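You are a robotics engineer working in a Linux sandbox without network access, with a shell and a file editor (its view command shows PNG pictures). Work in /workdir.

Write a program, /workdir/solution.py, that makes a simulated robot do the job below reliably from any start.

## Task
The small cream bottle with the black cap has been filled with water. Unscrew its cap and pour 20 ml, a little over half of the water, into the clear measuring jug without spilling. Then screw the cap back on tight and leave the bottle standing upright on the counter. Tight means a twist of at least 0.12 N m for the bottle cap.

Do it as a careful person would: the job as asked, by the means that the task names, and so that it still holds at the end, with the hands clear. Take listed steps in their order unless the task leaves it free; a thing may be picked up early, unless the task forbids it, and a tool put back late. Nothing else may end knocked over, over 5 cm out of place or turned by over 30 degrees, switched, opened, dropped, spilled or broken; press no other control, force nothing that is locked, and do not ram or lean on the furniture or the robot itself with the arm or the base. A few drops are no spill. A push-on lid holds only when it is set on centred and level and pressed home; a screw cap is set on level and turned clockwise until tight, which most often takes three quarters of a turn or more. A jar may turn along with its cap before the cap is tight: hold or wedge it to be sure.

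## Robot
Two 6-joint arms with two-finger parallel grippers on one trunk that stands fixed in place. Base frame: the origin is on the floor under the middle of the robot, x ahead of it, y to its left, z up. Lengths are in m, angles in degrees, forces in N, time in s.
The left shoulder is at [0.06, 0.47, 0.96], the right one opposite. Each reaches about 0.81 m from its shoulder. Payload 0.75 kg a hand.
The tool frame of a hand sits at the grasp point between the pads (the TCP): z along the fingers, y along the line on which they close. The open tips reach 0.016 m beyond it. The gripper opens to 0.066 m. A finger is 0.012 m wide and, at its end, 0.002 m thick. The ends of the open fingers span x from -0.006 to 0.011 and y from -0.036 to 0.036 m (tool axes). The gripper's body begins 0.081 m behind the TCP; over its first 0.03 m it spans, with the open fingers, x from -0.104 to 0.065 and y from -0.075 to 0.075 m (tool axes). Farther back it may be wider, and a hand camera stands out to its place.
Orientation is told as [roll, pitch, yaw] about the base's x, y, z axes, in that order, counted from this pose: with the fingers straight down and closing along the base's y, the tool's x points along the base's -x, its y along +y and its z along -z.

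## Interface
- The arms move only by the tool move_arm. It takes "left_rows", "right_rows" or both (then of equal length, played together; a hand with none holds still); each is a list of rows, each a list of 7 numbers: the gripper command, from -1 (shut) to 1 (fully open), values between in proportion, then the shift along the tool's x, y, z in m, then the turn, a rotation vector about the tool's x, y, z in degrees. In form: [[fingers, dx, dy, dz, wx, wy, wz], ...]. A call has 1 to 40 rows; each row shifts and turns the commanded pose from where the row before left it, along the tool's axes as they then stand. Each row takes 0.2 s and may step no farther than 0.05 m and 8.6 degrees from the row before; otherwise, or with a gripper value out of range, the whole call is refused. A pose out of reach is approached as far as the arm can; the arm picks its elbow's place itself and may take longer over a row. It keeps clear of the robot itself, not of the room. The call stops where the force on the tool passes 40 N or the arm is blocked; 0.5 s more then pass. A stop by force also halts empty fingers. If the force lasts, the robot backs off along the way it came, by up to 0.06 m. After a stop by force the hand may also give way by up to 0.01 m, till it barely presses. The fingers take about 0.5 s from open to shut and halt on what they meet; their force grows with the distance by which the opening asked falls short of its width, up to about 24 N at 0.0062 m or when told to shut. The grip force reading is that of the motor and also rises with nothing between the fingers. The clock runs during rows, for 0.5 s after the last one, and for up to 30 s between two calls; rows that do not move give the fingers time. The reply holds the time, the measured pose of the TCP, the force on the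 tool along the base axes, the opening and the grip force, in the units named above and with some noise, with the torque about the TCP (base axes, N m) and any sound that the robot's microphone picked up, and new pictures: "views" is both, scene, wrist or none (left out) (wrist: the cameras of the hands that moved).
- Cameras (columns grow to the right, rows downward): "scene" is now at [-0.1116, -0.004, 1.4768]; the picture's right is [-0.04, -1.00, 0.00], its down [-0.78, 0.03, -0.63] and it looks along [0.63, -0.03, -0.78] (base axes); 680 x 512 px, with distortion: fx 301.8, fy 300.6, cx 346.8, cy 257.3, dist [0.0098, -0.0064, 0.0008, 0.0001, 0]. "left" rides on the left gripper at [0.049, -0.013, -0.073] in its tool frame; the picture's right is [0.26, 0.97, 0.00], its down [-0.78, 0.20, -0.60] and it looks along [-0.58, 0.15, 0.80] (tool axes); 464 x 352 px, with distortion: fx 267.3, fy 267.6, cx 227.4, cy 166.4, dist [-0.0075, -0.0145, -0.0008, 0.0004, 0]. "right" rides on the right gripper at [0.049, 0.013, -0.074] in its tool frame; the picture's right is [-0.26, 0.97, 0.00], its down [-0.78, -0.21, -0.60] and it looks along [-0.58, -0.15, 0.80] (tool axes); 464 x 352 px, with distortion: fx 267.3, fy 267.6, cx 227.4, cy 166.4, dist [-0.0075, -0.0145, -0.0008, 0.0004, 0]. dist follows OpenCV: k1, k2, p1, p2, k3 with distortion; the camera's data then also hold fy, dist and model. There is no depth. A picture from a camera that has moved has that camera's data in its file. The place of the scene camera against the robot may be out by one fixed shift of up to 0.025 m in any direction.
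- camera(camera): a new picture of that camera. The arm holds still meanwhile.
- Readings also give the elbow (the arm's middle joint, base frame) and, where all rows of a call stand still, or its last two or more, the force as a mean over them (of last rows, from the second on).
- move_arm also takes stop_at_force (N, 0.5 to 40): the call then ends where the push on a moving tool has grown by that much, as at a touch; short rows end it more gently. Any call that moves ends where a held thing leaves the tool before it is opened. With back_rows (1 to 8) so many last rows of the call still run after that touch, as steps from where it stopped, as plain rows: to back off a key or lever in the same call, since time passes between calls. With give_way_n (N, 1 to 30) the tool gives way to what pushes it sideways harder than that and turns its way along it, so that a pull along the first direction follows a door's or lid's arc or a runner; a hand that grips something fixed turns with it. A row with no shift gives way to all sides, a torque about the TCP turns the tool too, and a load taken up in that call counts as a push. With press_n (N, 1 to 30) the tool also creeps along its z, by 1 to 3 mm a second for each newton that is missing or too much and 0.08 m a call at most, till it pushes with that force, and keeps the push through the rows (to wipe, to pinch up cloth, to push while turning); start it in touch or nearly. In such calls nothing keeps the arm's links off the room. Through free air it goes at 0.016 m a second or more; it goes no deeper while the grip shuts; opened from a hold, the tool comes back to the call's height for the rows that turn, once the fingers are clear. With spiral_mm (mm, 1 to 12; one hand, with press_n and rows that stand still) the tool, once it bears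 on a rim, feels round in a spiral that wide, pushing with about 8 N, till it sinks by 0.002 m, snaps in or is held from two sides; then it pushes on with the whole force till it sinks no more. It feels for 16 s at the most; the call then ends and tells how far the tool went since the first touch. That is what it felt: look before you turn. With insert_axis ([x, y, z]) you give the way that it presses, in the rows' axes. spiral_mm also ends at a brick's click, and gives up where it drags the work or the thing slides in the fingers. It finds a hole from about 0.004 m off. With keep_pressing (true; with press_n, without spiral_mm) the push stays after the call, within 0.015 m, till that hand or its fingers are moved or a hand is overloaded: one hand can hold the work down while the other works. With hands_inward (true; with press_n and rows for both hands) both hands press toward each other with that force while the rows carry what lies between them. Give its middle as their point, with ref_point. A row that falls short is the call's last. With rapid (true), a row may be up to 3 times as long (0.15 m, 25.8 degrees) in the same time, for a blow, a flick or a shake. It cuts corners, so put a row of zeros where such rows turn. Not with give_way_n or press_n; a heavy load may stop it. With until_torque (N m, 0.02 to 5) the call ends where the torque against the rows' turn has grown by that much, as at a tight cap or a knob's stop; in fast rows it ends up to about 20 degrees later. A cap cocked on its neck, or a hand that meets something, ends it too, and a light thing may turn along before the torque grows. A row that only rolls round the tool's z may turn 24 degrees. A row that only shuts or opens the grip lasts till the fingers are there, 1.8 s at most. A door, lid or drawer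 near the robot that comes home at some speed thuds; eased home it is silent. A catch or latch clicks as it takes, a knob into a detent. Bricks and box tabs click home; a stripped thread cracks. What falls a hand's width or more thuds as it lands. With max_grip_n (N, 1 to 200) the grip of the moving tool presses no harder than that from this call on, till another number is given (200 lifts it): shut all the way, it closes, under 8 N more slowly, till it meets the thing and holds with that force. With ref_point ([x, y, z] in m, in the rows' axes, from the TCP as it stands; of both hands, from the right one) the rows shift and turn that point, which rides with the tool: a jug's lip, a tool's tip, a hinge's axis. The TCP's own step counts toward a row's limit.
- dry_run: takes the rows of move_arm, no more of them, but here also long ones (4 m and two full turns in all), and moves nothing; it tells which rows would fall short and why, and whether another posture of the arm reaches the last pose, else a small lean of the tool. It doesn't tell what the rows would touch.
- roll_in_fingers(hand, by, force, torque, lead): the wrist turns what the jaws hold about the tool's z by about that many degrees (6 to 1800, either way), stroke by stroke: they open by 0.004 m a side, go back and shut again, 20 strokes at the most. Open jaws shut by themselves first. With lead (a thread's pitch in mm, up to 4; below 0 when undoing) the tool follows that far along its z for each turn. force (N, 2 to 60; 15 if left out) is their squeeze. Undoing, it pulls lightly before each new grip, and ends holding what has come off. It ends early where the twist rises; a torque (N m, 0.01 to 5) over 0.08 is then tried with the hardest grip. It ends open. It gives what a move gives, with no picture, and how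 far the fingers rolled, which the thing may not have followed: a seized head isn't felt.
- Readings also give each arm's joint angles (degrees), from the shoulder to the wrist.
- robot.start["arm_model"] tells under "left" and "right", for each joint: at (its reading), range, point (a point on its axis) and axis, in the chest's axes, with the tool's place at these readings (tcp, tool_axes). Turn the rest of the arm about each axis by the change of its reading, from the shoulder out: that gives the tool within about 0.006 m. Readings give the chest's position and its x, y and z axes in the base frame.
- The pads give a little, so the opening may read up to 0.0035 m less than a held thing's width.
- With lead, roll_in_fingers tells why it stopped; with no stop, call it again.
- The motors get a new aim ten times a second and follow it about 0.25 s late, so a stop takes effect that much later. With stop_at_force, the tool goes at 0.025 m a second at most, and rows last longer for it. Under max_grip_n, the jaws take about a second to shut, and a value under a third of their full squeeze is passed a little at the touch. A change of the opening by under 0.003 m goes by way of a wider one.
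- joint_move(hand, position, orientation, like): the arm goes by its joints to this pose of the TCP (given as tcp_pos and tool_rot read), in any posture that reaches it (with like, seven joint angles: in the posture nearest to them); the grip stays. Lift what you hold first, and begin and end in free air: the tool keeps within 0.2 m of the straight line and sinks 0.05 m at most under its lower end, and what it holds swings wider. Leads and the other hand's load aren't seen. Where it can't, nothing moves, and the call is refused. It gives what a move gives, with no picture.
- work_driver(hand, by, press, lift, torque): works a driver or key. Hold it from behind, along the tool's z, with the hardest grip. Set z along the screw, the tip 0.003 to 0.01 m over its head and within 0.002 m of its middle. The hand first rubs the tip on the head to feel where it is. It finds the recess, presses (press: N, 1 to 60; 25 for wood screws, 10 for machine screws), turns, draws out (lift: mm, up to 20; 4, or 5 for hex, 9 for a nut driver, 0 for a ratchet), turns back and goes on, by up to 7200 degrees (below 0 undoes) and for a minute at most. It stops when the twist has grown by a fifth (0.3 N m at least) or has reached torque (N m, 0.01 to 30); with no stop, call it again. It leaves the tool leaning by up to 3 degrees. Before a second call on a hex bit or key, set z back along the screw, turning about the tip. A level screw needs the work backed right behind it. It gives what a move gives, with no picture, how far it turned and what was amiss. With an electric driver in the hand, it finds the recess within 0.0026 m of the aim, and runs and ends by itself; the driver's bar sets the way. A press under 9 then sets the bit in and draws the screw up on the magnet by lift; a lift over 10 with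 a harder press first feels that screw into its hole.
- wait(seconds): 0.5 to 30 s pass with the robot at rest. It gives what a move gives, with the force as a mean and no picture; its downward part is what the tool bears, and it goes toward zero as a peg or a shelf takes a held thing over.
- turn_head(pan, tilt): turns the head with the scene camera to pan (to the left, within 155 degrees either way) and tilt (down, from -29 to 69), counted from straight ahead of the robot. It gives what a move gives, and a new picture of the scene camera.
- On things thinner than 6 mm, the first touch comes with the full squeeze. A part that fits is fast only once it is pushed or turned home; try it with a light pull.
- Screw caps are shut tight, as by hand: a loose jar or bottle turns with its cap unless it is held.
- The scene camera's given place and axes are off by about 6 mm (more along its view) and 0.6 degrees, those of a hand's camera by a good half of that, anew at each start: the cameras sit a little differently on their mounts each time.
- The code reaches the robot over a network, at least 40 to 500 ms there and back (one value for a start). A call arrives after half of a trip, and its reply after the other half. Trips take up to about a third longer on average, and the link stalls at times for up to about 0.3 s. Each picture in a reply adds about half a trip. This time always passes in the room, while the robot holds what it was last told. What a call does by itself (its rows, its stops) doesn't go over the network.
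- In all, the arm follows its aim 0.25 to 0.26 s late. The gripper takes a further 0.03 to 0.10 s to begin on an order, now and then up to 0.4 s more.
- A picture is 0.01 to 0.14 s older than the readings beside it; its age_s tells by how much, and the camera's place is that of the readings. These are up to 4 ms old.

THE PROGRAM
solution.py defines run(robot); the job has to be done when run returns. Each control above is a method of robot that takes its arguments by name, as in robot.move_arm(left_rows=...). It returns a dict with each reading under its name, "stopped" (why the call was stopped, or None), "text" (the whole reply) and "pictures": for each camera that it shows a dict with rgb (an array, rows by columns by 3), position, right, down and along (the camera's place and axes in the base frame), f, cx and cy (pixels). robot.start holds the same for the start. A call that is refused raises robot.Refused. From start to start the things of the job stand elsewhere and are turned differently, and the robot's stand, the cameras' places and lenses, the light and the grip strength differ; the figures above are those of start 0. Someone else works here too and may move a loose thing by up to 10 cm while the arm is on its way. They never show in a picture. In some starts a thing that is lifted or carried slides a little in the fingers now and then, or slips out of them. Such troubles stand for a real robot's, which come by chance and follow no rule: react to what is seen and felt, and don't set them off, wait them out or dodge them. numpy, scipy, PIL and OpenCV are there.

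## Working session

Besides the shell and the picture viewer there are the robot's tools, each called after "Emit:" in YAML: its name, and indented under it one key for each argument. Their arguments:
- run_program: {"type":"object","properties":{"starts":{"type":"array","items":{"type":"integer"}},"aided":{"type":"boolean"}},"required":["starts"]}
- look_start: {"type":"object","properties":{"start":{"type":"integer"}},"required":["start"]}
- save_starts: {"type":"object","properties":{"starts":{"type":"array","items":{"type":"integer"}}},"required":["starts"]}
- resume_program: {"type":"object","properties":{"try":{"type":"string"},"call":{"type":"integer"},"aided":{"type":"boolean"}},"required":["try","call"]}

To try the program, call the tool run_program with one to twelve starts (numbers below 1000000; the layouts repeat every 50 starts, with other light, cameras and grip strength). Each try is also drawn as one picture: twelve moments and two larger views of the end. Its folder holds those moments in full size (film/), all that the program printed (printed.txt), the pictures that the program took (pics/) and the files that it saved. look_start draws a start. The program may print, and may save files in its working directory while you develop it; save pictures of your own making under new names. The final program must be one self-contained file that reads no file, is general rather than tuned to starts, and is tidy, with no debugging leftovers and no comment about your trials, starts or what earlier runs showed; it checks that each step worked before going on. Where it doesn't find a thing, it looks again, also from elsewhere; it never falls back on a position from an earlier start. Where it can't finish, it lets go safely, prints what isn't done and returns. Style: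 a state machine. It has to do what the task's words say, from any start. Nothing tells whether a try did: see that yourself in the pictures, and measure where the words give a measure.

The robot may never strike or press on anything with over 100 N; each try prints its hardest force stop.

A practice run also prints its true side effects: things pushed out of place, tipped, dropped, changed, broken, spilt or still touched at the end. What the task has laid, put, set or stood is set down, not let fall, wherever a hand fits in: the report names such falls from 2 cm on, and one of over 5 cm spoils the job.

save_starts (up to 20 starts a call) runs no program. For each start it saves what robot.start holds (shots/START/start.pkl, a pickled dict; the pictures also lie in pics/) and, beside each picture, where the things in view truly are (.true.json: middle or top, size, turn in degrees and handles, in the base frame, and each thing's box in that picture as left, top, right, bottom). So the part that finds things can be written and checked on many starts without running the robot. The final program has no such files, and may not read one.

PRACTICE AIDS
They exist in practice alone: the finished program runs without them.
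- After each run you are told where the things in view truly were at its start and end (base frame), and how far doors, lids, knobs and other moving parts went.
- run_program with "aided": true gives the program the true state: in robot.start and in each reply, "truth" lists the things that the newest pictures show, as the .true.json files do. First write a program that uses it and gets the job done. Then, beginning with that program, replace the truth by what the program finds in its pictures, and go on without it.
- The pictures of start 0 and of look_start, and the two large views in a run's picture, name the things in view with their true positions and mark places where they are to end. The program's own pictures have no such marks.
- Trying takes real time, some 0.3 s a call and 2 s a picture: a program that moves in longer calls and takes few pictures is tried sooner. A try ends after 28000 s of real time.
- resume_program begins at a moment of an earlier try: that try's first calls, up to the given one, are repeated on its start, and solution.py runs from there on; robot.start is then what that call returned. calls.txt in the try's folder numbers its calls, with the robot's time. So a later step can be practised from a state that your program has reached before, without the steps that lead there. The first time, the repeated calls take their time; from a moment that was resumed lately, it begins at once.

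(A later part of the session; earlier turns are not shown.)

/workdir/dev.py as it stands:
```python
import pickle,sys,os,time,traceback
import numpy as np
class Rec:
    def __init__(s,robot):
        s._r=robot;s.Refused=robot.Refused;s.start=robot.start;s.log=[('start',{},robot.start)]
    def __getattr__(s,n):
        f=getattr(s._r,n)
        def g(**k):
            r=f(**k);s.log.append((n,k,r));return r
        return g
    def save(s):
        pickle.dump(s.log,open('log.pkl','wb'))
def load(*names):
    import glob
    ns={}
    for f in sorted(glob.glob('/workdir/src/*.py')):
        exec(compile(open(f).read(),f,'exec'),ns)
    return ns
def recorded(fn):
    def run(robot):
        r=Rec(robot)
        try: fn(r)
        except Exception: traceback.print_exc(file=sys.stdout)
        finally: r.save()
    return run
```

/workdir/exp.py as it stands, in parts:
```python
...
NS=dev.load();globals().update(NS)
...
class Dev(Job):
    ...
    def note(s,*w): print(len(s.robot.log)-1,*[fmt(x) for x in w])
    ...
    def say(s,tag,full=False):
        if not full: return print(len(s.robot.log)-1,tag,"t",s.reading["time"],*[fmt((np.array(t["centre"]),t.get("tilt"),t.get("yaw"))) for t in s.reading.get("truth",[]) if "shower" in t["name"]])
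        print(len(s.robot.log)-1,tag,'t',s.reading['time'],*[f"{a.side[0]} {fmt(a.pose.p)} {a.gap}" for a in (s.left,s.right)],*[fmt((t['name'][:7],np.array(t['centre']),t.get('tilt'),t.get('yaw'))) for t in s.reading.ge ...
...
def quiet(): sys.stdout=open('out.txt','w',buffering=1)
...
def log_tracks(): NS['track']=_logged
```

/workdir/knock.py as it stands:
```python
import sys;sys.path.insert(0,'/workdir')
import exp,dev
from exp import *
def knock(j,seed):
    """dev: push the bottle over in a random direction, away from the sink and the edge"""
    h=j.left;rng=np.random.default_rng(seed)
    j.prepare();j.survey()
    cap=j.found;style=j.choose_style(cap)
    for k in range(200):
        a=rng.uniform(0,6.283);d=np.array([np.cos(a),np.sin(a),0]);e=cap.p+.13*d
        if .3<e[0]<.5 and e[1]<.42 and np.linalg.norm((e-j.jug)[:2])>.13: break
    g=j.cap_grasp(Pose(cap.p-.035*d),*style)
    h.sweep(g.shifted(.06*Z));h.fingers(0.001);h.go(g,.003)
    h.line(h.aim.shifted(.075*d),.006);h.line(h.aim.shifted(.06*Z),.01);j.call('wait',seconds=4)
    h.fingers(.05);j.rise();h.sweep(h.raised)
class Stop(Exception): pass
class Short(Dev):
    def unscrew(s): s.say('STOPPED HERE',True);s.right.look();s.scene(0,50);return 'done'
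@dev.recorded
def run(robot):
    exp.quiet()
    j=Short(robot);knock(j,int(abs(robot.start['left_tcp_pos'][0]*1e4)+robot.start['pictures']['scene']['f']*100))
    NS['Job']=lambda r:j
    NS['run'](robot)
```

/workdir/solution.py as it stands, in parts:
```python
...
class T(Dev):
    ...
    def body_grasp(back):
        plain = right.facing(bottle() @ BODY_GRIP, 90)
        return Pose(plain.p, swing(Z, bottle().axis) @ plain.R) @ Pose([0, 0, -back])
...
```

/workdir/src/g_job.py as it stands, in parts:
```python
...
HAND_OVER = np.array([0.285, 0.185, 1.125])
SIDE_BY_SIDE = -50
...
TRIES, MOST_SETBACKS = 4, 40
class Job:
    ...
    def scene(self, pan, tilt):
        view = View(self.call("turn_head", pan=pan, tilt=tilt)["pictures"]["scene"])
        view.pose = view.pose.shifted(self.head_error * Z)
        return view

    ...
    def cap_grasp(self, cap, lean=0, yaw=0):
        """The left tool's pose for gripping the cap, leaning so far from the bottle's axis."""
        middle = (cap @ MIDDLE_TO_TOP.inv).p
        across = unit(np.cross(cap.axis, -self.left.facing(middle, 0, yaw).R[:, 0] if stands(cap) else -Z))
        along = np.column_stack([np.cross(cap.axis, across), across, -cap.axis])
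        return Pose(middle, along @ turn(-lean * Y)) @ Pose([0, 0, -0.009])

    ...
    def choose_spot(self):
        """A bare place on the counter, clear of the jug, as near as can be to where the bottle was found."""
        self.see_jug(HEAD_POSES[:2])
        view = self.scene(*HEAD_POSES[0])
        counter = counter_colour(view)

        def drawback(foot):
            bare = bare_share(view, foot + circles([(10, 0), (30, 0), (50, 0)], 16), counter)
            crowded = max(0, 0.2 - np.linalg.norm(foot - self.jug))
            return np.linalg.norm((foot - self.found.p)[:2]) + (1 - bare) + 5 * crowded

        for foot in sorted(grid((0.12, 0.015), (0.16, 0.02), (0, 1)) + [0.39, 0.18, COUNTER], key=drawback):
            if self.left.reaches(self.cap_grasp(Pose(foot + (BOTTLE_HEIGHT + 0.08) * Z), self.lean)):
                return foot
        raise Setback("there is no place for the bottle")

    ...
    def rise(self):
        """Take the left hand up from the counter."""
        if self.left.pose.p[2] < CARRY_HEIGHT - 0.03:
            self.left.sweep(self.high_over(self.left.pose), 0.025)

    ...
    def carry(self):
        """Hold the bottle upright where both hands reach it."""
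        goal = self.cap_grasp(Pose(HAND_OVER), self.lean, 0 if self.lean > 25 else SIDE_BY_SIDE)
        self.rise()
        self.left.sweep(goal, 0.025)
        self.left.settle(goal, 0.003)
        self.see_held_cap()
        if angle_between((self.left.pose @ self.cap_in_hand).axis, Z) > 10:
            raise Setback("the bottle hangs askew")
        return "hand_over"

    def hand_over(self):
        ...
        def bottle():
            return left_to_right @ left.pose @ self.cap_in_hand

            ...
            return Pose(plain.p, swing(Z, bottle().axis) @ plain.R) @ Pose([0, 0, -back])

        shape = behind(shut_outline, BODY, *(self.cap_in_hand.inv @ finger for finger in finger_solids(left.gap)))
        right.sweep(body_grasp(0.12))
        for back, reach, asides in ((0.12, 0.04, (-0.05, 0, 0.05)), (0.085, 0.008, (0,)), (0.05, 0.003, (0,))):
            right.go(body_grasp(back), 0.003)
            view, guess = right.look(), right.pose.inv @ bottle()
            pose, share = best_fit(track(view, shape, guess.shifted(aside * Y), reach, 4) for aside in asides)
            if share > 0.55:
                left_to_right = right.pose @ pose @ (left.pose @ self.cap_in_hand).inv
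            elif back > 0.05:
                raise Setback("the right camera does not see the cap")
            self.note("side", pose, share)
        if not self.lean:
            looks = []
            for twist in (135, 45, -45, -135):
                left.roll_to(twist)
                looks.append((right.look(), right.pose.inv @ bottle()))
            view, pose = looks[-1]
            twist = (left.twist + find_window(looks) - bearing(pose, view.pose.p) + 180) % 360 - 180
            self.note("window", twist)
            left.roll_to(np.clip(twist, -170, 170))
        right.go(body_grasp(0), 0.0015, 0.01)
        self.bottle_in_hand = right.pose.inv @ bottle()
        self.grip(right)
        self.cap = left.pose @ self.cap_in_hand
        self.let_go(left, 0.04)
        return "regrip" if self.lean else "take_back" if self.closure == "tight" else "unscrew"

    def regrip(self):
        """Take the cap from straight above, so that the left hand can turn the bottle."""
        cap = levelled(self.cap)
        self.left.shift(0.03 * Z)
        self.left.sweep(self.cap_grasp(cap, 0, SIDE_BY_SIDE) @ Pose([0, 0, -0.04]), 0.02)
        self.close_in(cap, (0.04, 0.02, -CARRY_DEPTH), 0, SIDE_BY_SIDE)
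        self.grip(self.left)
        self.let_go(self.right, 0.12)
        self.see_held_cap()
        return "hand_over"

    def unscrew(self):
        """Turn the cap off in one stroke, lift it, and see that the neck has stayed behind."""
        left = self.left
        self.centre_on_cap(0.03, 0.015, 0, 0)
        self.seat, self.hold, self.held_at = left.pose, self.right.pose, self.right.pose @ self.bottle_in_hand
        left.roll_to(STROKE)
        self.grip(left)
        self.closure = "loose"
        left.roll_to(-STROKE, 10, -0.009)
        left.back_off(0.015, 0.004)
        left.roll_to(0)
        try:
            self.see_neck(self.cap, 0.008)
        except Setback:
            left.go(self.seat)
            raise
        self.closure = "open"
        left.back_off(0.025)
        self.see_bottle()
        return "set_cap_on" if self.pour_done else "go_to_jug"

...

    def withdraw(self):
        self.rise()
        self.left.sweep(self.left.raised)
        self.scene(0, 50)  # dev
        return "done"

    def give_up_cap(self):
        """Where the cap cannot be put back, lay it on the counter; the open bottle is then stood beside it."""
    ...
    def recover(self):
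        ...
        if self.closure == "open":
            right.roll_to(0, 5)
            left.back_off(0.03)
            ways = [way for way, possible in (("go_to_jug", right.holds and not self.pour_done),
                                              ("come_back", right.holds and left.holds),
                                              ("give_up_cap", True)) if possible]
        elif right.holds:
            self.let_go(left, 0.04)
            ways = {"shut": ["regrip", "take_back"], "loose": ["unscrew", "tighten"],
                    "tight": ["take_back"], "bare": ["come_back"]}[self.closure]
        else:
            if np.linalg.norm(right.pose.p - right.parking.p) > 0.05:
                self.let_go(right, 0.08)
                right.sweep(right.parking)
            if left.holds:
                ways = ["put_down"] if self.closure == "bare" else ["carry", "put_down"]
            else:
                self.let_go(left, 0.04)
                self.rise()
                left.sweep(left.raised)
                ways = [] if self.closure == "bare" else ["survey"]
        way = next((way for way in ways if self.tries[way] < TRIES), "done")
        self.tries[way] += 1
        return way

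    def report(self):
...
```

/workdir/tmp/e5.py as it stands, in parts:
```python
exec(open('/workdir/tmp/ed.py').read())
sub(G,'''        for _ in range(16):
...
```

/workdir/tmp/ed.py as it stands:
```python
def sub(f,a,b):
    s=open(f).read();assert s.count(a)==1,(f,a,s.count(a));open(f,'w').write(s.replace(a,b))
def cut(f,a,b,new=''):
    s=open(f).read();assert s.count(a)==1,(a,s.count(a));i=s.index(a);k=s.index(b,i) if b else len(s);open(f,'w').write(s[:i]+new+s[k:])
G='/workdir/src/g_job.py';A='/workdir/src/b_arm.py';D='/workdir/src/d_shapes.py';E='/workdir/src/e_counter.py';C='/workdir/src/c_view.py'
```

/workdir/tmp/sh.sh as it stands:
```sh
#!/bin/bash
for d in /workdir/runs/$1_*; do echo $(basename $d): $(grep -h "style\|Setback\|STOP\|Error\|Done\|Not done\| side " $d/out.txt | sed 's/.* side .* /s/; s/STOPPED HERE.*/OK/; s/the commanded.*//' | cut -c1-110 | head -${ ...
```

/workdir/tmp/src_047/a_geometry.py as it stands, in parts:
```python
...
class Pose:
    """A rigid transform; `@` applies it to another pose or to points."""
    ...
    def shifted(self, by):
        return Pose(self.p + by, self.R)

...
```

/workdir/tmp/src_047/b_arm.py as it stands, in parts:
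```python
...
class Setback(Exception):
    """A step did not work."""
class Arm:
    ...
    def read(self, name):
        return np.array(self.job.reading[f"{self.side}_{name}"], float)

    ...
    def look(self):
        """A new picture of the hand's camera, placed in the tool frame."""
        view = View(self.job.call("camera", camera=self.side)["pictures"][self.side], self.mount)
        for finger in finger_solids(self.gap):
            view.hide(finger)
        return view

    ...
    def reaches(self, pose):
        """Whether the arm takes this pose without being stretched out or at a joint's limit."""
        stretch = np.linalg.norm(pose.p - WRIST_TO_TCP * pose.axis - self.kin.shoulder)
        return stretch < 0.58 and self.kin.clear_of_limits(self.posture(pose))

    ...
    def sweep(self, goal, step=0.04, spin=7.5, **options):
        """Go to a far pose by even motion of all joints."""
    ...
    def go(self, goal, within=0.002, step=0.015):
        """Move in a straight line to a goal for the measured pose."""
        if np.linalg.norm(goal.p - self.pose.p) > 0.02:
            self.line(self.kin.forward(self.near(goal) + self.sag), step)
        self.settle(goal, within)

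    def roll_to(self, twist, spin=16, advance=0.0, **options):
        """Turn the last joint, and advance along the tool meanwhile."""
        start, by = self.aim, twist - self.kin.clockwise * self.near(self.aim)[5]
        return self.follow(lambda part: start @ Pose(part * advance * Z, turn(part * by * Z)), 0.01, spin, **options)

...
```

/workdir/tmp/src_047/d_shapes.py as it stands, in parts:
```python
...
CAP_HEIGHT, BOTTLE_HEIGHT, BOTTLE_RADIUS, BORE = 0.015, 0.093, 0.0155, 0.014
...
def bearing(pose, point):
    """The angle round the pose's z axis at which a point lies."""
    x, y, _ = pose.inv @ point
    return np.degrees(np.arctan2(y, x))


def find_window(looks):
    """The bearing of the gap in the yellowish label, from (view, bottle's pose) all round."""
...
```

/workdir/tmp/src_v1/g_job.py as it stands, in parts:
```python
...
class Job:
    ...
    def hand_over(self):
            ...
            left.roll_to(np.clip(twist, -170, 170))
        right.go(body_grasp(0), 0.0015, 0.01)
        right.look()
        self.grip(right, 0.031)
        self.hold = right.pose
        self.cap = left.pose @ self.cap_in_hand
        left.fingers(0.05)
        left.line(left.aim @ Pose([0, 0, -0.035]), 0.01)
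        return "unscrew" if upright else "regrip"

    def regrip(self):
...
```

```bash
cd /workdir && cp -r src tmp/src_051 && cat > tmp/e6.py <<'E'
exec(open('/workdir/tmp/ed.py').read())
sub(G,'''        """A bare place on the counter, clear of the jug, as near as can be to where the bottle was found."""''',
'''        """A bare place within easy reach and clear of the jug, as near as can be to where the bottle was found."""''')
sub(G,'''            if self.left.reaches(self.cap_grasp(Pose(foot + (BOTTLE_HEIGHT + 0.08) * Z), self.lean)):
                return foot
''','''            grasps = [self.cap_grasp(Pose(foot + (BOTTLE_HEIGHT + lift) * Z), self.lean) for lift in (0, 0.08)]
            if np.linalg.norm((foot - self.left.kin.shoulder)[:2]) < 0.48 and all(map(self.left.reaches, grasps)):
                return foot
''')
sub(G,'''        """Hold the bottle upright where both hands reach it."""
        goal = self.cap_grasp(Pose(HAND_OVER), self.lean, 0 if self.lean > 25 else SIDE_BY_SIDE)
''','''        """Hold the bottle upright where both hands reach it.

        A leaning grip cannot turn the bottle, so after one it is first stood nearer and picked up anew.
        """
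        goal = self.cap_grasp(Pose(HAND_OVER), self.lean, 0 if self.lean else SIDE_BY_SIDE)
''')
sub(G,'''            raise Setback("the bottle hangs askew")
        return "hand_over"
''','''            raise Setback("the bottle hangs askew")
        return "put_down" if self.lean or self.closure == "tight" else "hand_over"
''')
sub(G,"            if share > 0.55:\n                left_to_right","            if share > 0.65:\n                left_to_right")
cut(G,'''        if not self.lean:
            looks = []''','''        right.go(body_grasp(0), 0.0015, 0.01)''','''        looks = []
        for twist in (135, 45, -45, -135):
            left.roll_to(twist)
            looks.append((right.look(), right.pose.inv @ bottle()))
        view, pose = looks[-1]
        twist = (left.twist + find_window(looks) - bearing(pose, view.pose.p) + 180) % 360 - 180
        self.note("window", twist)
        left.roll_to(np.clip(twist, -170, 170))
''')
sub(G,'''        return "regrip" if self.lean else "take_back" if self.closure == "tight" else "unscrew"
''','''        return "unscrew"
''')
cut(G,'    def regrip(self):','    def unscrew(self):')
sub(G,'''    def withdraw(self):
        self.rise()
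        self.left.sweep(self.left.raised)
        self.scene(0, 50)  # dev
        return "done"
''','''    def withdraw(self):
        """Take the left hand away; a bottle that is still to be opened is then looked for again."""
        self.rise()
        self.left.sweep(self.left.raised)
        self.scene(0, 50)  # dev
        return self.try_next(["survey"]) if self.closure == "shut" and self.tries["carry"] < TRIES else "done"
''')
sub(G,'"shut": ["regrip", "take_back"]','"shut": ["unscrew", "take_back"]')
sub(G,'''        way = next((way for way in ways if self.tries[way] < TRIES), "done")
        self.tries[way] += 1
        return way
''','''        return self.try_next(ways)

    def try_next(self, ways):
        """The first of these states that has tries left."""
        way = next((way for way in ways if self.tries[way] < TRIES), "done")
        self.tries[way] += 1
        return way
''')
E
./py tmp/e6.py; grep -n "regrip\|SIDE_BY_SIDE" src/*.py *.py | grep -v solution; cat > lean.py <<'E'
import sys;sys.path.insert(0,'/workdir')
import exp,dev
from exp import *
class T(Dev):
    forced=False
    def choose_style(s,cap):
        if s.found is None or s.forced: return Dev.choose_style(s,cap)
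        s.forced=True
        lean=(20,30,40,50)[int(s.robot.start['pictures']['scene']['f']*100)%4]
        g=s.cap_grasp(cap,lean,0)
        return (lean,0) if s.left.reaches(g) and s.left.reaches(g.shifted(.06*Z)) else Dev.choose_style(s,cap)
    def unscrew(s): s.say('STOPPED HERE',True);s.right.look();s.scene(0,50);return 'done'
@dev.recorded
def run(robot):
    exp.quiet(); exp.log_tracks()
    NS['Job']=T
    NS['run'](robot)
E
cp lean.py solution.py
```

```text
src/g_job.py:14:SIDE_BY_SIDE = -50
src/g_job.py:330:        goal = self.cap_grasp(Pose(HAND_OVER), self.lean, 0 if self.lean else SIDE_BY_SIDE)
```

Emit:
run_program:
  starts: [155,160,127,153,124,128,162,120,151,125,205,210]
  aided: true

```text
start 155: the program ran to its end; ended at 234 s after 122 calls; force stops 0; side effects: gel is still touched; picture: runs/052_start155/film.png
truly, at the start (base frame, m): shower gel bottle middle [0.496, 0.012, 0.845], turned -160.0 degrees; measuring jug middle [0.509, -0.359, 0.872], turned 88.0 degrees; bottle cap middle [0.496, 0.012, 0.886], turned -160.0 degrees
truly, at the end (base frame, m): shower gel bottle middle [0.287, 0.186, 1.082], turned 147.0 degrees; measuring jug middle [0.509, -0.359, 0.872], turned 88.0 degrees; bottle cap middle [0.285, 0.184, 1.123], turned 147.0 degrees

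start 160: the program ran to its end; ended at 229 s after 119 calls; force stops 0; side effects: gel is still touched; picture: runs/052_start160/film.png
truly, at the start (base frame, m): shower gel bottle middle [0.531, 0.101, 0.845], turned 20.0 degrees; measuring jug middle [0.421, -0.288, 0.872], turned -143.0 degrees; bottle cap middle [0.531, 0.101, 0.886], turned 20.0 degrees
truly, at the end (base frame, m): shower gel bottle middle [0.289, 0.183, 1.085], turned 141.0 degrees; measuring jug middle [0.421, -0.288, 0.872], turned -143.0 degrees; bottle cap middle [0.287, 0.183, 1.126], turned 141.0 degrees
truly, parts that move: basin stopper slides from 0 (shut) to 13 (open) mm: 13 at the start, 13 to 13 on the way, 13 at the end

start 127: the program ran to its end; ended at 221 s after 123 calls; force stops 0; side effects: gel is still touched; picture: runs/052_start127/film.png
truly, at the start (base frame, m): shower gel bottle middle [0.504, 0.249, 0.845], turned 142.0 degrees; measuring jug middle [0.419, -0.157, 0.872], turned 24.0 degrees; bottle cap middle [0.504, 0.249, 0.886], turned 142.0 degrees
truly, at the end (base frame, m): shower gel bottle middle [0.286, 0.177, 1.076], turned 160.0 degrees; measuring jug middle [0.419, -0.157, 0.872], turned 24.0 degrees; bottle cap middle [0.285, 0.179, 1.117], turned 160.0 degrees

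start 153: the program ran to its end; ended at 281 s after 123 calls; force stops 0; side effects: gel is still touched; picture: runs/052_start153/film.png
truly, at the start (base frame, m): shower gel bottle middle [0.477, 0.129, 0.845], turned -114.0 degrees; measuring jug middle [0.36, -0.007, 0.872], turned 134.0 degrees; bottle cap middle [0.477, 0.129, 0.886], turned -114.0 degrees
truly, at the end (base frame, m): shower gel bottle middle [0.291, 0.187, 1.084], turned 158.0 degrees; measuring jug middle [0.36, -0.007, 0.872], turned 134.0 degrees; bottle cap middle [0.29, 0.186, 1.125], turned 158.0 degrees
truly, parts that move: basin stopper slides from 0 (shut) to 13 (open) mm: 13 at the start, 13 to 13 on the way, 13 at the end

start 124: the program ran to its end; ended at 243 s after 126 calls; force stops 0; side effects: gel is still touched; picture: runs/052_start124/film.png
truly, at the start (base frame, m): shower gel bottle middle [0.469, 0.065, 0.845], turned 16.0 degrees; measuring jug middle [0.403, -0.134, 0.872], turned 115.0 degrees; bottle cap middle [0.469, 0.065, 0.886], turned 16.0 degrees
truly, at the end (base frame, m): shower gel bottle middle [0.291, 0.196, 1.074], turned 147.0 degrees; measuring jug middle [0.403, -0.134, 0.872], turned 115.0 degrees; bottle cap middle [0.29, 0.19, 1.115], turned 147.0 degrees
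truly, parts that move: basin stopper slides from 0 (shut) to 13 (open) mm: 13 at the start, 13 to 13 on the way, 13 at the end

start 128: the program ran to its end; ended at 230 s after 130 calls; force stops 0; side effects: gel is still touched; picture: runs/052_start128/film.png
truly, at the start (base frame, m): shower gel bottle middle [0.508, 0.092, 0.845], turned -67.0 degrees; measuring jug middle [0.46, -0.133, 0.872], turned -114.0 degrees; bottle cap middle [0.508, 0.092, 0.886], turned -67.0 degrees
truly, at the end (base frame, m): shower gel bottle middle [0.295, 0.192, 1.082], turned 152.0 degrees; measuring jug middle [0.46, -0.133, 0.872], turned -114.0 degrees; bottle cap middle [0.294, 0.188, 1.123], turned 152.0 degrees

start 162: the program ran to its end; ended at 274 s after 123 calls; force stops 0; side effects: gel is still touched; picture: runs/052_start162/film.png
truly, at the start (base frame, m): shower gel bottle middle [0.433, 0.075, 0.845], turned -89.0 degrees; measuring jug middle [0.287, -0.108, 0.872], turned -37.0 degrees; bottle cap middle [0.433, 0.075, 0.886], turned -89.0 degrees
truly, at the end (base frame, m): shower gel bottle middle [0.283, 0.187, 1.084], turned 159.0 degrees; measuring jug middle [0.287, -0.108, 0.872], turned -37.0 degrees; bottle cap middle [0.285, 0.187, 1.125], turned 159.0 degrees
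truly, parts that move: basin stopper slides from 0 (shut) to 13 (open) mm: 13 at the start, 13 to 13 on the way, 13 at the end

start 120: the program ran to its end; ended at 221 s after 118 calls; force stops 0; side effects: gel is still touched; picture: runs/052_start120/film.png
truly, at the start (base frame, m): shower gel bottle middle [0.469, 0.08, 0.845], turned 76.0 degrees; measuring jug middle [0.401, -0.169, 0.872], turned 8.0 degrees; bottle cap middle [0.469, 0.08, 0.886], turned 76.0 degrees
truly, at the end (base frame, m): shower gel bottle middle [0.286, 0.184, 1.087], turned 167.0 degrees; measuring jug middle [0.401, -0.169, 0.872], turned 8.0 degrees; bottle cap middle [0.285, 0.184, 1.128], turned 167.0 degrees

start 151: the program ran to its end; ended at 258 s after 120 calls; force stops 0; side effects: gel is still touched; picture: runs/052_start151/film.png
truly, at the start (base frame, m): shower gel bottle middle [0.475, 0.162, 0.845], turned -165.0 degrees; measuring jug middle [0.378, -0.26, 0.872], turned 55.0 degrees; bottle cap middle [0.475, 0.162, 0.886], turned -165.0 degrees
truly, at the end (base frame, m): shower gel bottle middle [0.285, 0.175, 1.083], turned 160.0 degrees; measuring jug middle [0.378, -0.26, 0.872], turned 55.0 degrees; bottle cap middle [0.283, 0.176, 1.124], turned 160.0 degrees
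truly, parts that move: basin stopper slides from 0 (shut) to 13 (open) mm: 13 at the start, 13 to 13 on the way, 13 at the end

start 125: the program ran to its end; ended at 223 s after 123 calls; force stops 0; side effects: gel is still touched; picture: runs/052_start125/film.png
truly, at the start (base frame, m): shower gel bottle middle [0.513, 0.19, 0.845], turned 85.0 degrees; measuring jug middle [0.421, -0.003, 0.872], turned 28.0 degrees; bottle cap middle [0.513, 0.19, 0.886], turned 85.0 degrees
truly, at the end (base frame, m): shower gel bottle middle [0.288, 0.184, 1.083], turned 164.0 degrees; measuring jug middle [0.421, -0.003, 0.872], turned 28.0 degrees; bottle cap middle [0.285, 0.184, 1.124], turned 164.0 degrees
truly, parts that move: basin stopper slides from 0 (shut) to 13 (open) mm: 13 at the start, 13 to 13 on the way, 13 at the end

start 205: the program ran to its end; ended at 218 s after 119 calls; force stops 0; side effects: gel is still touched; picture: runs/052_start205/film.png
truly, at the start (base frame, m): shower gel bottle middle [0.496, 0.012, 0.845], turned -160.0 degrees; measuring jug middle [0.509, -0.359, 0.872], turned 88.0 degrees; bottle cap middle [0.496, 0.012, 0.886], turned -160.0 degrees
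truly, at the end (base frame, m): shower gel bottle middle [0.288, 0.185, 1.087], turned 145.0 degrees; measuring jug middle [0.509, -0.359, 0.872], turned 88.0 degrees; bottle cap middle [0.287, 0.184, 1.128], turned 145.0 degrees

start 210: the program ran to its end; ended at 216 s after 119 calls; force stops 0; side effects: gel is still touched; picture: runs/052_start210/film.png
truly, at the start (base frame, m): shower gel bottle middle [0.531, 0.101, 0.845], turned 20.0 degrees; measuring jug middle [0.421, -0.288, 0.872], turned -143.0 degrees; bottle cap middle [0.531, 0.101, 0.886], turned 20.0 degrees
truly, at the end (base frame, m): shower gel bottle middle [0.288, 0.182, 1.084], turned 142.0 degrees; measuring jug middle [0.421, -0.288, 0.872], turned -143.0 degrees; bottle cap middle [0.286, 0.182, 1.125], turned 142.0 degrees
truly, parts that move: basin stopper slides from 0 (shut) to 13 (open) mm: 13 at the start, 13 to 13 on the way, 13 at the end
```

```bash
cd /workdir; for d in runs/052*; do echo $(basename $d): $(grep -h "style\|Setback\|STOP\|Error\| side \| down \|touch\|gap\|== withdraw" $d/out.txt | sed 's/.* side .* /s/; s/STOPPED HERE.*/OK/; s/\(down [^]]*]\).*/\1/; s/^[0-9]* //; s/ t [0-9.]* / /' | cut -c1-90 | tr '\n' '|'); done
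```

```text
052_start120: style (20 0)|gap 0.0224|down [2.2 -2.9 -6.9]|touch ([0.404 0.136 0.845] 0 75)|== withdraw ([0.404 0.136 0.845] 0 75)|style (0 0)|gap 0.0231|s1|s1|s1|gap 0.0266|OK|
052_start124: style (40 0)|gap 0.0222|down [2.5 -3.6 2.4]|touch ([0.401 0.141 0.845] 3 17)|== withdraw ([0.400 0.143 0.845] 0 16)|style (0 0)|gap 0.0228|s0.9639|s1|s1|gap 0.0295|OK|
052_start125: style (40 0)|gap 0.0225|down [4.1 -3.2 -5.2]|touch ([0.475 0.234 0.845] 2 92)|== withdraw ([0.475 0.236 0.845] 0 92)|style (0 0)|gap 0.0226|s0.9385|s1|s1|gap 0.0264|OK|
052_start127: style (20 0)|gap 0.0221|down [2.474 -1.689 1.424]|touch ([0.465 0.216 0.845] 1 138)|== withdraw ([0.466 0.215 0.845] 0 138)|style (0 0)|gap 0.0224|s0.9851|s1|s1|gap 0.0267|OK|
052_start128: style (40 0)|gap 0.0221|down [1.3 -3.1 -0.3]|touch ([0.414 0.151 0.845] 2 -71)|== withdraw ([0.415 0.152 0.845] 0 -71)|style (0 0)|gap 0.0222|s0.96|s1|s0.9615|gap 0.0263|OK|
052_start151: style (40 0)|gap 0.0224|down [4.7 -0.6 -10.0]|touch ([0.451 0.202 0.845] 2 -163)|== withdraw ([0.452 0.202 0.845] 0 -163)|style (0 0)|gap 0.0223|s1|s1|s1|gap 0.0269|OK|
052_start153: style (40 0)|gap 0.0227|down [4.8 -2.3 -2.4]|touch ([0.431 0.174 0.845] 3 -118)|== withdraw ([0.433 0.175 0.845] 0 -118)|style (0 -40)|gap 0.0224|s0.9667|s1|s1|gap 0.0264|OK|
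052_start155: style (50 0)|gap 0.0221|down [4.4 -2.5 -7.4]|touch ([0.397 0.135 0.845] 2 -162)|== withdraw ([0.399 0.135 0.845] 0 -162)|style (0 0)|gap 0.0227|s0.9706|s1|s0.9643|gap 0.0268|OK|
052_start160: style (20 0)|gap 0.0233|down [4.9 -1.5 -7.3]|touch ([0.437 0.175 0.845] 2 20)|== withdraw ([0.439 0.176 0.845] 0 21)|style (0 0)|gap 0.0226|s0.9836|s1|s0.9615|gap 0.0264|OK|
052_start162: style (20 0)|gap 0.0225|down [3.1 -3.8 -5.1]|touch ([0.332 0.103 0.845] 1 -96)|== withdraw ([0.331 0.103 0.845] 0 -96)|style (0 0)|gap 0.0223|s0.9718|s1|s0.9655|gap 0.0272|OK|
052_start205: style (40 0)|gap 0.0227|down [3.1 -2.5 -4.4]|touch ([0.400 0.134 0.845] 1 -158)|== withdraw ([0.399 0.134 0.845] 0 -158)|style (0 0)|gap 0.0221|s0.9706|s1|s0.9286|gap 0.0265|OK|
052_start210: style (40 0)|gap 0.0224|down [2.6 -2.0 -6.5]|touch ([0.429 0.172 0.845] 2 17)|== withdraw ([0.430 0.173 0.845] 0 17)|style (0 0)|gap 0.0221|s0.9839|s0.9655|s0.9615|gap 0.0263|OK|
```

```bash
cd /workdir && cp knock.py solution.py
```

```text
(no output)
```

Emit:
run_program:
  starts: [100,101,102,103,104,106,107,109,113,116]
  aided: true

```text
start 100: the program ran to its end; ended at 244 s after 137 calls; force stops 0; side effects: gel is still touched; picture: runs/053_start100/film.png
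truly, at the start (base frame, m): shower gel bottle middle [0.241, 0.228, 0.845], turned 97.0 degrees; measuring jug middle [0.298, -0.219, 0.872], turned 107.0 degrees; bottle cap middle [0.241, 0.228, 0.886], turned 97.0 degrees
truly, at the end (base frame, m): shower gel bottle middle [0.286, 0.178, 1.078], turned 144.0 degrees; measuring jug middle [0.298, -0.219, 0.872], turned 107.0 degrees; bottle cap middle [0.285, 0.179, 1.119], turned 144.0 degrees

start 101: the program ran to its end; ended at 258 s after 144 calls; force stops 0; side effects: gel is still touched; picture: runs/053_start101/film.png
truly, at the start (base frame, m): shower gel bottle middle [0.475, 0.162, 0.845], turned -165.0 degrees; measuring jug middle [0.378, -0.26, 0.872], turned 55.0 degrees; bottle cap middle [0.475, 0.162, 0.886], turned -165.0 degrees
truly, at the end (base frame, m): shower gel bottle middle [0.282, 0.175, 1.085], turned 149.0 degrees; measuring jug middle [0.378, -0.26, 0.872], turned 55.0 degrees; bottle cap middle [0.281, 0.177, 1.126], turned 149.0 degrees
truly, parts that move: basin stopper slides from 0 (shut) to 13 (open) mm: 13 at the start, 13 to 13 on the way, 13 at the end; top drawer slides from 0 (shut) to 380 (open) mm: 0 at the start, 0 to 0 on the way, 0 at the end

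start 102: the program ran to its end; ended at 365 s after 164 calls; force stops 1, the hardest at 47 N; side effects: gel is still touched; picture: runs/053_start102/film.png
truly, at the start (base frame, m): shower gel bottle middle [0.311, 0.356, 0.845], turned -132.0 degrees; measuring jug middle [0.398, -0.151, 0.872], turned 75.0 degrees; bottle cap middle [0.311, 0.356, 0.886], turned -132.0 degrees
truly, at the end (base frame, m): shower gel bottle middle [0.288, 0.178, 1.082], turned 160.0 degrees; measuring jug middle [0.398, -0.151, 0.872], turned 75.0 degrees; bottle cap middle [0.285, 0.177, 1.123], turned 160.0 degrees
truly, parts that move: top drawer slides from 0 (shut) to 380 (open) mm: 0 at the start, 0 to 0 on the way, 0 at the end; left cupboard door turns from 0 (shut) to 100 (open) degrees: 0 at the start, 0 to 0 on the way, 0 at the end

start 103: the program ran to its end; ended at 302 s after 142 calls; force stops 0; side effects: gel is still touched; picture: runs/053_start103/film.png
truly, at the start (base frame, m): shower gel bottle middle [0.477, 0.129, 0.845], turned -114.0 degrees; measuring jug middle [0.36, -0.007, 0.872], turned 134.0 degrees; bottle cap middle [0.477, 0.129, 0.886], turned -114.0 degrees
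truly, at the end (base frame, m): shower gel bottle middle [0.293, 0.184, 1.082], turned 150.0 degrees; measuring jug middle [0.404, -0.059, 0.872], turned 133.0 degrees; bottle cap middle [0.29, 0.183, 1.123], turned 150.0 degrees
truly, parts that move: basin stopper slides from 0 (shut) to 13 (open) mm: 13 at the start, 13 to 13 on the way, 13 at the end; top drawer slides from 0 (shut) to 380 (open) mm: 0 at the start, 0 to 0 on the way, 0 at the end

start 104: the program ran to its end; ended at 277 s after 136 calls; force stops 0; side effects: gel is still touched; picture: runs/053_start104/film.png
truly, at the start (base frame, m): shower gel bottle middle [0.418, 0.109, 0.845], turned 123.0 degrees; measuring jug middle [0.406, -0.043, 0.872], turned 109.0 degrees; bottle cap middle [0.418, 0.109, 0.886], turned 123.0 degrees
truly, at the end (base frame, m): shower gel bottle middle [0.29, 0.19, 1.086], turned 154.0 degrees; measuring jug middle [0.406, -0.043, 0.872], turned 109.0 degrees; bottle cap middle [0.29, 0.187, 1.127], turned 154.0 degrees
truly, parts that move: left cupboard door turns from 0 (shut) to 100 (open) degrees: 0 at the start, 0 to 0 on the way, 0 at the end

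start 106: the program ran to its end; ended at 260 s after 134 calls; force stops 0; side effects: gel is still touched; picture: runs/053_start106/film.png
truly, at the start (base frame, m): shower gel bottle middle [0.328, 0.206, 0.845], turned -133.0 degrees; measuring jug middle [0.414, 0.003, 0.872], turned 154.0 degrees; bottle cap middle [0.328, 0.206, 0.886], turned -133.0 degrees
truly, at the end (base frame, m): shower gel bottle middle [0.281, 0.191, 1.084], turned 162.0 degrees; measuring jug middle [0.414, 0.003, 0.872], turned 154.0 degrees; bottle cap middle [0.282, 0.191, 1.125], turned 162.0 degrees
truly, parts that move: top drawer slides from 0 (shut) to 380 (open) mm: 0 at the start, 0 to 0 on the way, 0 at the end; left cupboard door turns from 0 (shut) to 100 (open) degrees: 0 at the start, 0 to 0 on the way, 0 at the end

start 107: the program ran to its end; ended at 628 s after 202 calls; force stops 0; side effects: gel tipped; picture: runs/053_start107/film.png
truly, at the start (base frame, m): shower gel bottle middle [0.363, 0.174, 0.845], turned 95.0 degrees; measuring jug middle [0.285, -0.038, 0.872], turned 127.0 degrees; bottle cap middle [0.363, 0.174, 0.886], turned 95.0 degrees
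truly, at the end (base frame, m): shower gel bottle middle [0.357, 0.118, 0.816], turned 174.0 degrees; measuring jug middle [0.285, -0.038, 0.872], turned 127.0 degrees

start 109: the program ran to its end; ended at 347 s after 170 calls; force stops 0; side effects: gel is still touched; picture: runs/053_start109/film.png
truly, at the start (base frame, m): shower gel bottle middle [0.324, 0.138, 0.845], turned 108.0 degrees; measuring jug middle [0.44, 0.012, 0.872], turned 104.0 degrees; bottle cap middle [0.324, 0.138, 0.886], turned 108.0 degrees
truly, at the end (base frame, m): shower gel bottle middle [0.284, 0.19, 1.074], turned 150.0 degrees; measuring jug middle [0.44, 0.012, 0.872], turned 104.0 degrees; bottle cap middle [0.285, 0.188, 1.115], turned 150.0 degrees
truly, parts that move: left cupboard door turns from 0 (shut) to 100 (open) degrees: 0 at the start, 0 to 0 on the way, 0 at the end

start 113: the program ran to its end; ended at 250 s after 144 calls; force stops 0; side effects: gel is still touched; picture: runs/053_start113/film.png
truly, at the start (base frame, m): shower gel bottle middle [0.273, 0.272, 0.845], turned 98.0 degrees; measuring jug middle [0.384, -0.207, 0.872], turned 105.0 degrees; bottle cap middle [0.273, 0.272, 0.886], turned 98.0 degrees
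truly, at the end (base frame, m): shower gel bottle middle [0.29, 0.184, 1.082], turned 140.0 degrees; measuring jug middle [0.384, -0.207, 0.872], turned 105.0 degrees; bottle cap middle [0.287, 0.182, 1.122], turned 140.0 degrees

start 116: the program ran to its end; ended at 285 s after 164 calls; force stops 0; side effects: gel is still touched; picture: runs/053_start116/film.png
truly, at the start (base frame, m): shower gel bottle middle [0.285, 0.218, 0.845], turned 21.0 degrees; measuring jug middle [0.357, -0.165, 0.872], turned -119.0 degrees; bottle cap middle [0.285, 0.218, 0.886], turned 21.0 degrees
truly, at the end (base frame, m): shower gel bottle middle [0.288, 0.183, 1.083], turned 147.0 degrees; measuring jug middle [0.357, -0.165, 0.872], turned -119.0 degrees; bottle cap middle [0.288, 0.183, 1.124], turned 147.0 degrees
```

```bash
cd /workdir; cat > tmp/sh2.sh <<'E'
#!/bin/bash
for d in /workdir/runs/$1*; do echo $(basename $d): $(grep -h "style\|Setback\|STOP\|Error\| side \| down \|touch\|gap\|== withdraw\|Done\|Not done" $d/out.txt | sed 's/.* side .* /s/; s/STOPPED HERE.*/OK/; s/\(down [^]]*]\).*/\1/; s/^[0-9]* //; s/ t [0-9.]* / /' | cut -c1-90 | tr '\n' '|' | cut -c1-900); done
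E
chmod +x tmp/sh2.sh; tmp/sh2.sh 053
```

```text
053_start100: style (65 0)|gap 0.0227|down [2.8 -2.5 -9.4]|touch ([0.304 0.151 0.845] 1 91)|== withdraw ([0.304 0.151 0.845] 0 91)|style (0 0)|gap 0.0225|s0.9583|s0.9808|s1|gap 0.0267|OK|Not done: pouring 20 ml, screwing the cap on tight, standing the bottle on the counter.|
053_start101: style (65 0)|gap 0.022|down [2.5 -0.7 -5.6]|touch ([0.399 0.259 0.845] 2 48)|== withdraw ([0.400 0.259 0.845] 0 48)|style (0 0)|gap 0.0227|s1|s1|s0.9655|gap 0.0255|OK|Not done: pouring 20 ml, screwing the cap on tight, standing the bottle on the counter.|
053_start102: style (65 0)|move_arm STOP stopped in row 4 (left hand): the force on the tool passed its limit at 47 N|Setback in pick_up: the left arm was stopped: stopped in row 4 (left hand): the force on t|style (65 0)|gap 0.0227|down [2.9 -2.1 -4.0]|touch ([0.332 0.248 0.846] 5 -108)|== withdraw ([0.334 0.251 0.845] 0 -108)|style (0 0)|gap 0.0227|s1|s0.931|s0.9231|gap 0.0266|OK|Not done: pouring 20 ml, screwing the cap on tight, standing the bottle on the counter.|
053_start103: style (65 0)|gap 0.0223|down [2.846 -1.059 0.232]|touch ([0.457 0.222 0.845] 2 115)|== withdraw ([0.457 0.223 0.845] 0 116)|style (0 0)|gap 0.0221|s0.9516|s1|s0.963|gap 0.027|OK|Not done: pouring 20 ml, screwing the cap on tight, standing the bottle on the counter.|
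053_start104: style (65 0)|gap 0.0222|down [2.937 -0.428 1.926]|touch ([0.369 0.191 0.845] 3 -31)|== withdraw ([0.371 0.192 0.845] 0 -30)|style (0 0)|gap 0.0226|s0.9672|s1|s1|gap 0.0269|OK|Not done: pouring 20 ml, screwing the cap on tight, standing the bottle on the counter.|
053_start106: style (65 0)|gap 0.0229|down [1.7 -2.5 5.3]|touch ([0.412 0.293 0.845] 1 165)|== withdraw ([0.411 0.292 0.845] 0 165)|style (0 0)|gap 0.0223|s1|s1|s1|gap 0.0267|OK|Not done: pouring 20 ml, screwing the cap on tight, standing the bottle on the counter.|
053_start107: Setback in survey: the bottle was not found.|Setback in survey: the bottle was not found.|Setback in survey: the bottle was not found.|Setback in survey: the bottle was not found.|Setback in survey: the bottle was not found.|Not done: pouring 20 ml, screwing the cap on tight.|
053_start109: style (65 0)|gap 0.0223|Setback in pick_up: the cap has slipped from the fingers.|move_arm STOP stopped in row 1 (left hand): the held thing left the tool; the commanded po|Setback in recover: the left arm was stopped: stopped in row 1 (left hand): the held thing|style (65 0)|gap 0.022|down [2.8 -0.7 3.5]|touch ([0.394 0.243 0.845] 2 18)|== withdraw ([0.393 0.243 0.845] 0 18)|style (0 0)|gap 0.0221|s0.9831|s1|s1|gap 0.0266|OK|Not done: pouring 20 ml, screwing the cap on tight, standing the bottle on the counter.|
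053_start113: style (65 0)|gap 0.0222|down [4.7 -1.3 -1.4]|touch ([0.343 0.328 0.845] 3 24)|== withdraw ([0.344 0.330 0.845] 0 25)|style (0 0)|gap 0.0224|s1|s1|s1|gap 0.0264|OK|Not done: pouring 20 ml, screwing the cap on tight, standing the bottle on the counter.|
053_start116: style (65 0)|gap 0.0227|Setback in pick_up: the cap has slipped from the fingers.|move_arm STOP stopped in row 1 (left hand): the held thing left the tool; the commanded po|Setback in recover: the left arm was stopped: stopped in row 1 (left hand): the held thing|style (65 0)|gap 0.0226|down [4.2 -2.8 -2.6]|touch ([0.340 0.307 0.846] 5 -67)|== withdraw ([0.337 0.305 0.845] 0 -67)|style (0 0)|gap 0.0222|s1|s0.9667|s0.8889|gap 0.0269|OK|Not done: pouring 20 ml, screwing the cap on tight, standing the bottle on the counter.|
```

```bash
cd /workdir && ls && ls src && wc -l src/*.py && cat build.py && cat full.py
```

```text
__pycache__
build.py
dev.py
exp.py
faults.py
full.py
knock.py
lean.py
loosen.py
pics
py
runs
shots
solution.py
spill.py
src
start0
tmp
tools_l.py
tools_m.py
a_geometry.py
b_arm.py
c_view.py
d_shapes.py
e_counter.py
g_job.py
  110 src/a_geometry.py
  220 src/b_arm.py
  184 src/c_view.py
  154 src/d_shapes.py
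  141 src/e_counter.py
  618 src/g_job.py
 1427 total
"""Concatenate src/*.py into one file without the development lines."""
import glob, re, sys, ast
HEAD = '''"""Open the small bottle, pour 20 ml into the jug, screw the cap on tight and stand the bottle on the counter.

The left hand lifts the bottle by its cap and hands the body to the right hand, whose camera then reads the
water's level through the gap in the label. The left hand turns and keeps the cap while the right one pours.
"""

'''
text = HEAD + ''.join(open(f).read() for f in sorted(glob.glob('/workdir/src/*.py')))
lines = [l for l in text.split('\n')
         if not (re.match(r'\s*(self\.note|self\.say|job\.mark)\(', l) or l.endswith('# dev'))]
text = '\n'.join(lines)
ast.parse(text)
open(sys.argv[1] if len(sys.argv) > 1 else '/workdir/solution.py', 'w').write(text)
print(len(lines), 'lines; longest', max(map(len, lines)))
for i, l in enumerate(lines):
    if len(l) > 120: print(i + 1, len(l), l[:60])
import sys;sys.path.insert(0,'/workdir')
import exp,dev
@dev.recorded
def run(robot):
    exp.quiet(); exp.log_tracks()
    exp.NS['Job']=exp.Dev
    exp.NS['run'](robot)
```

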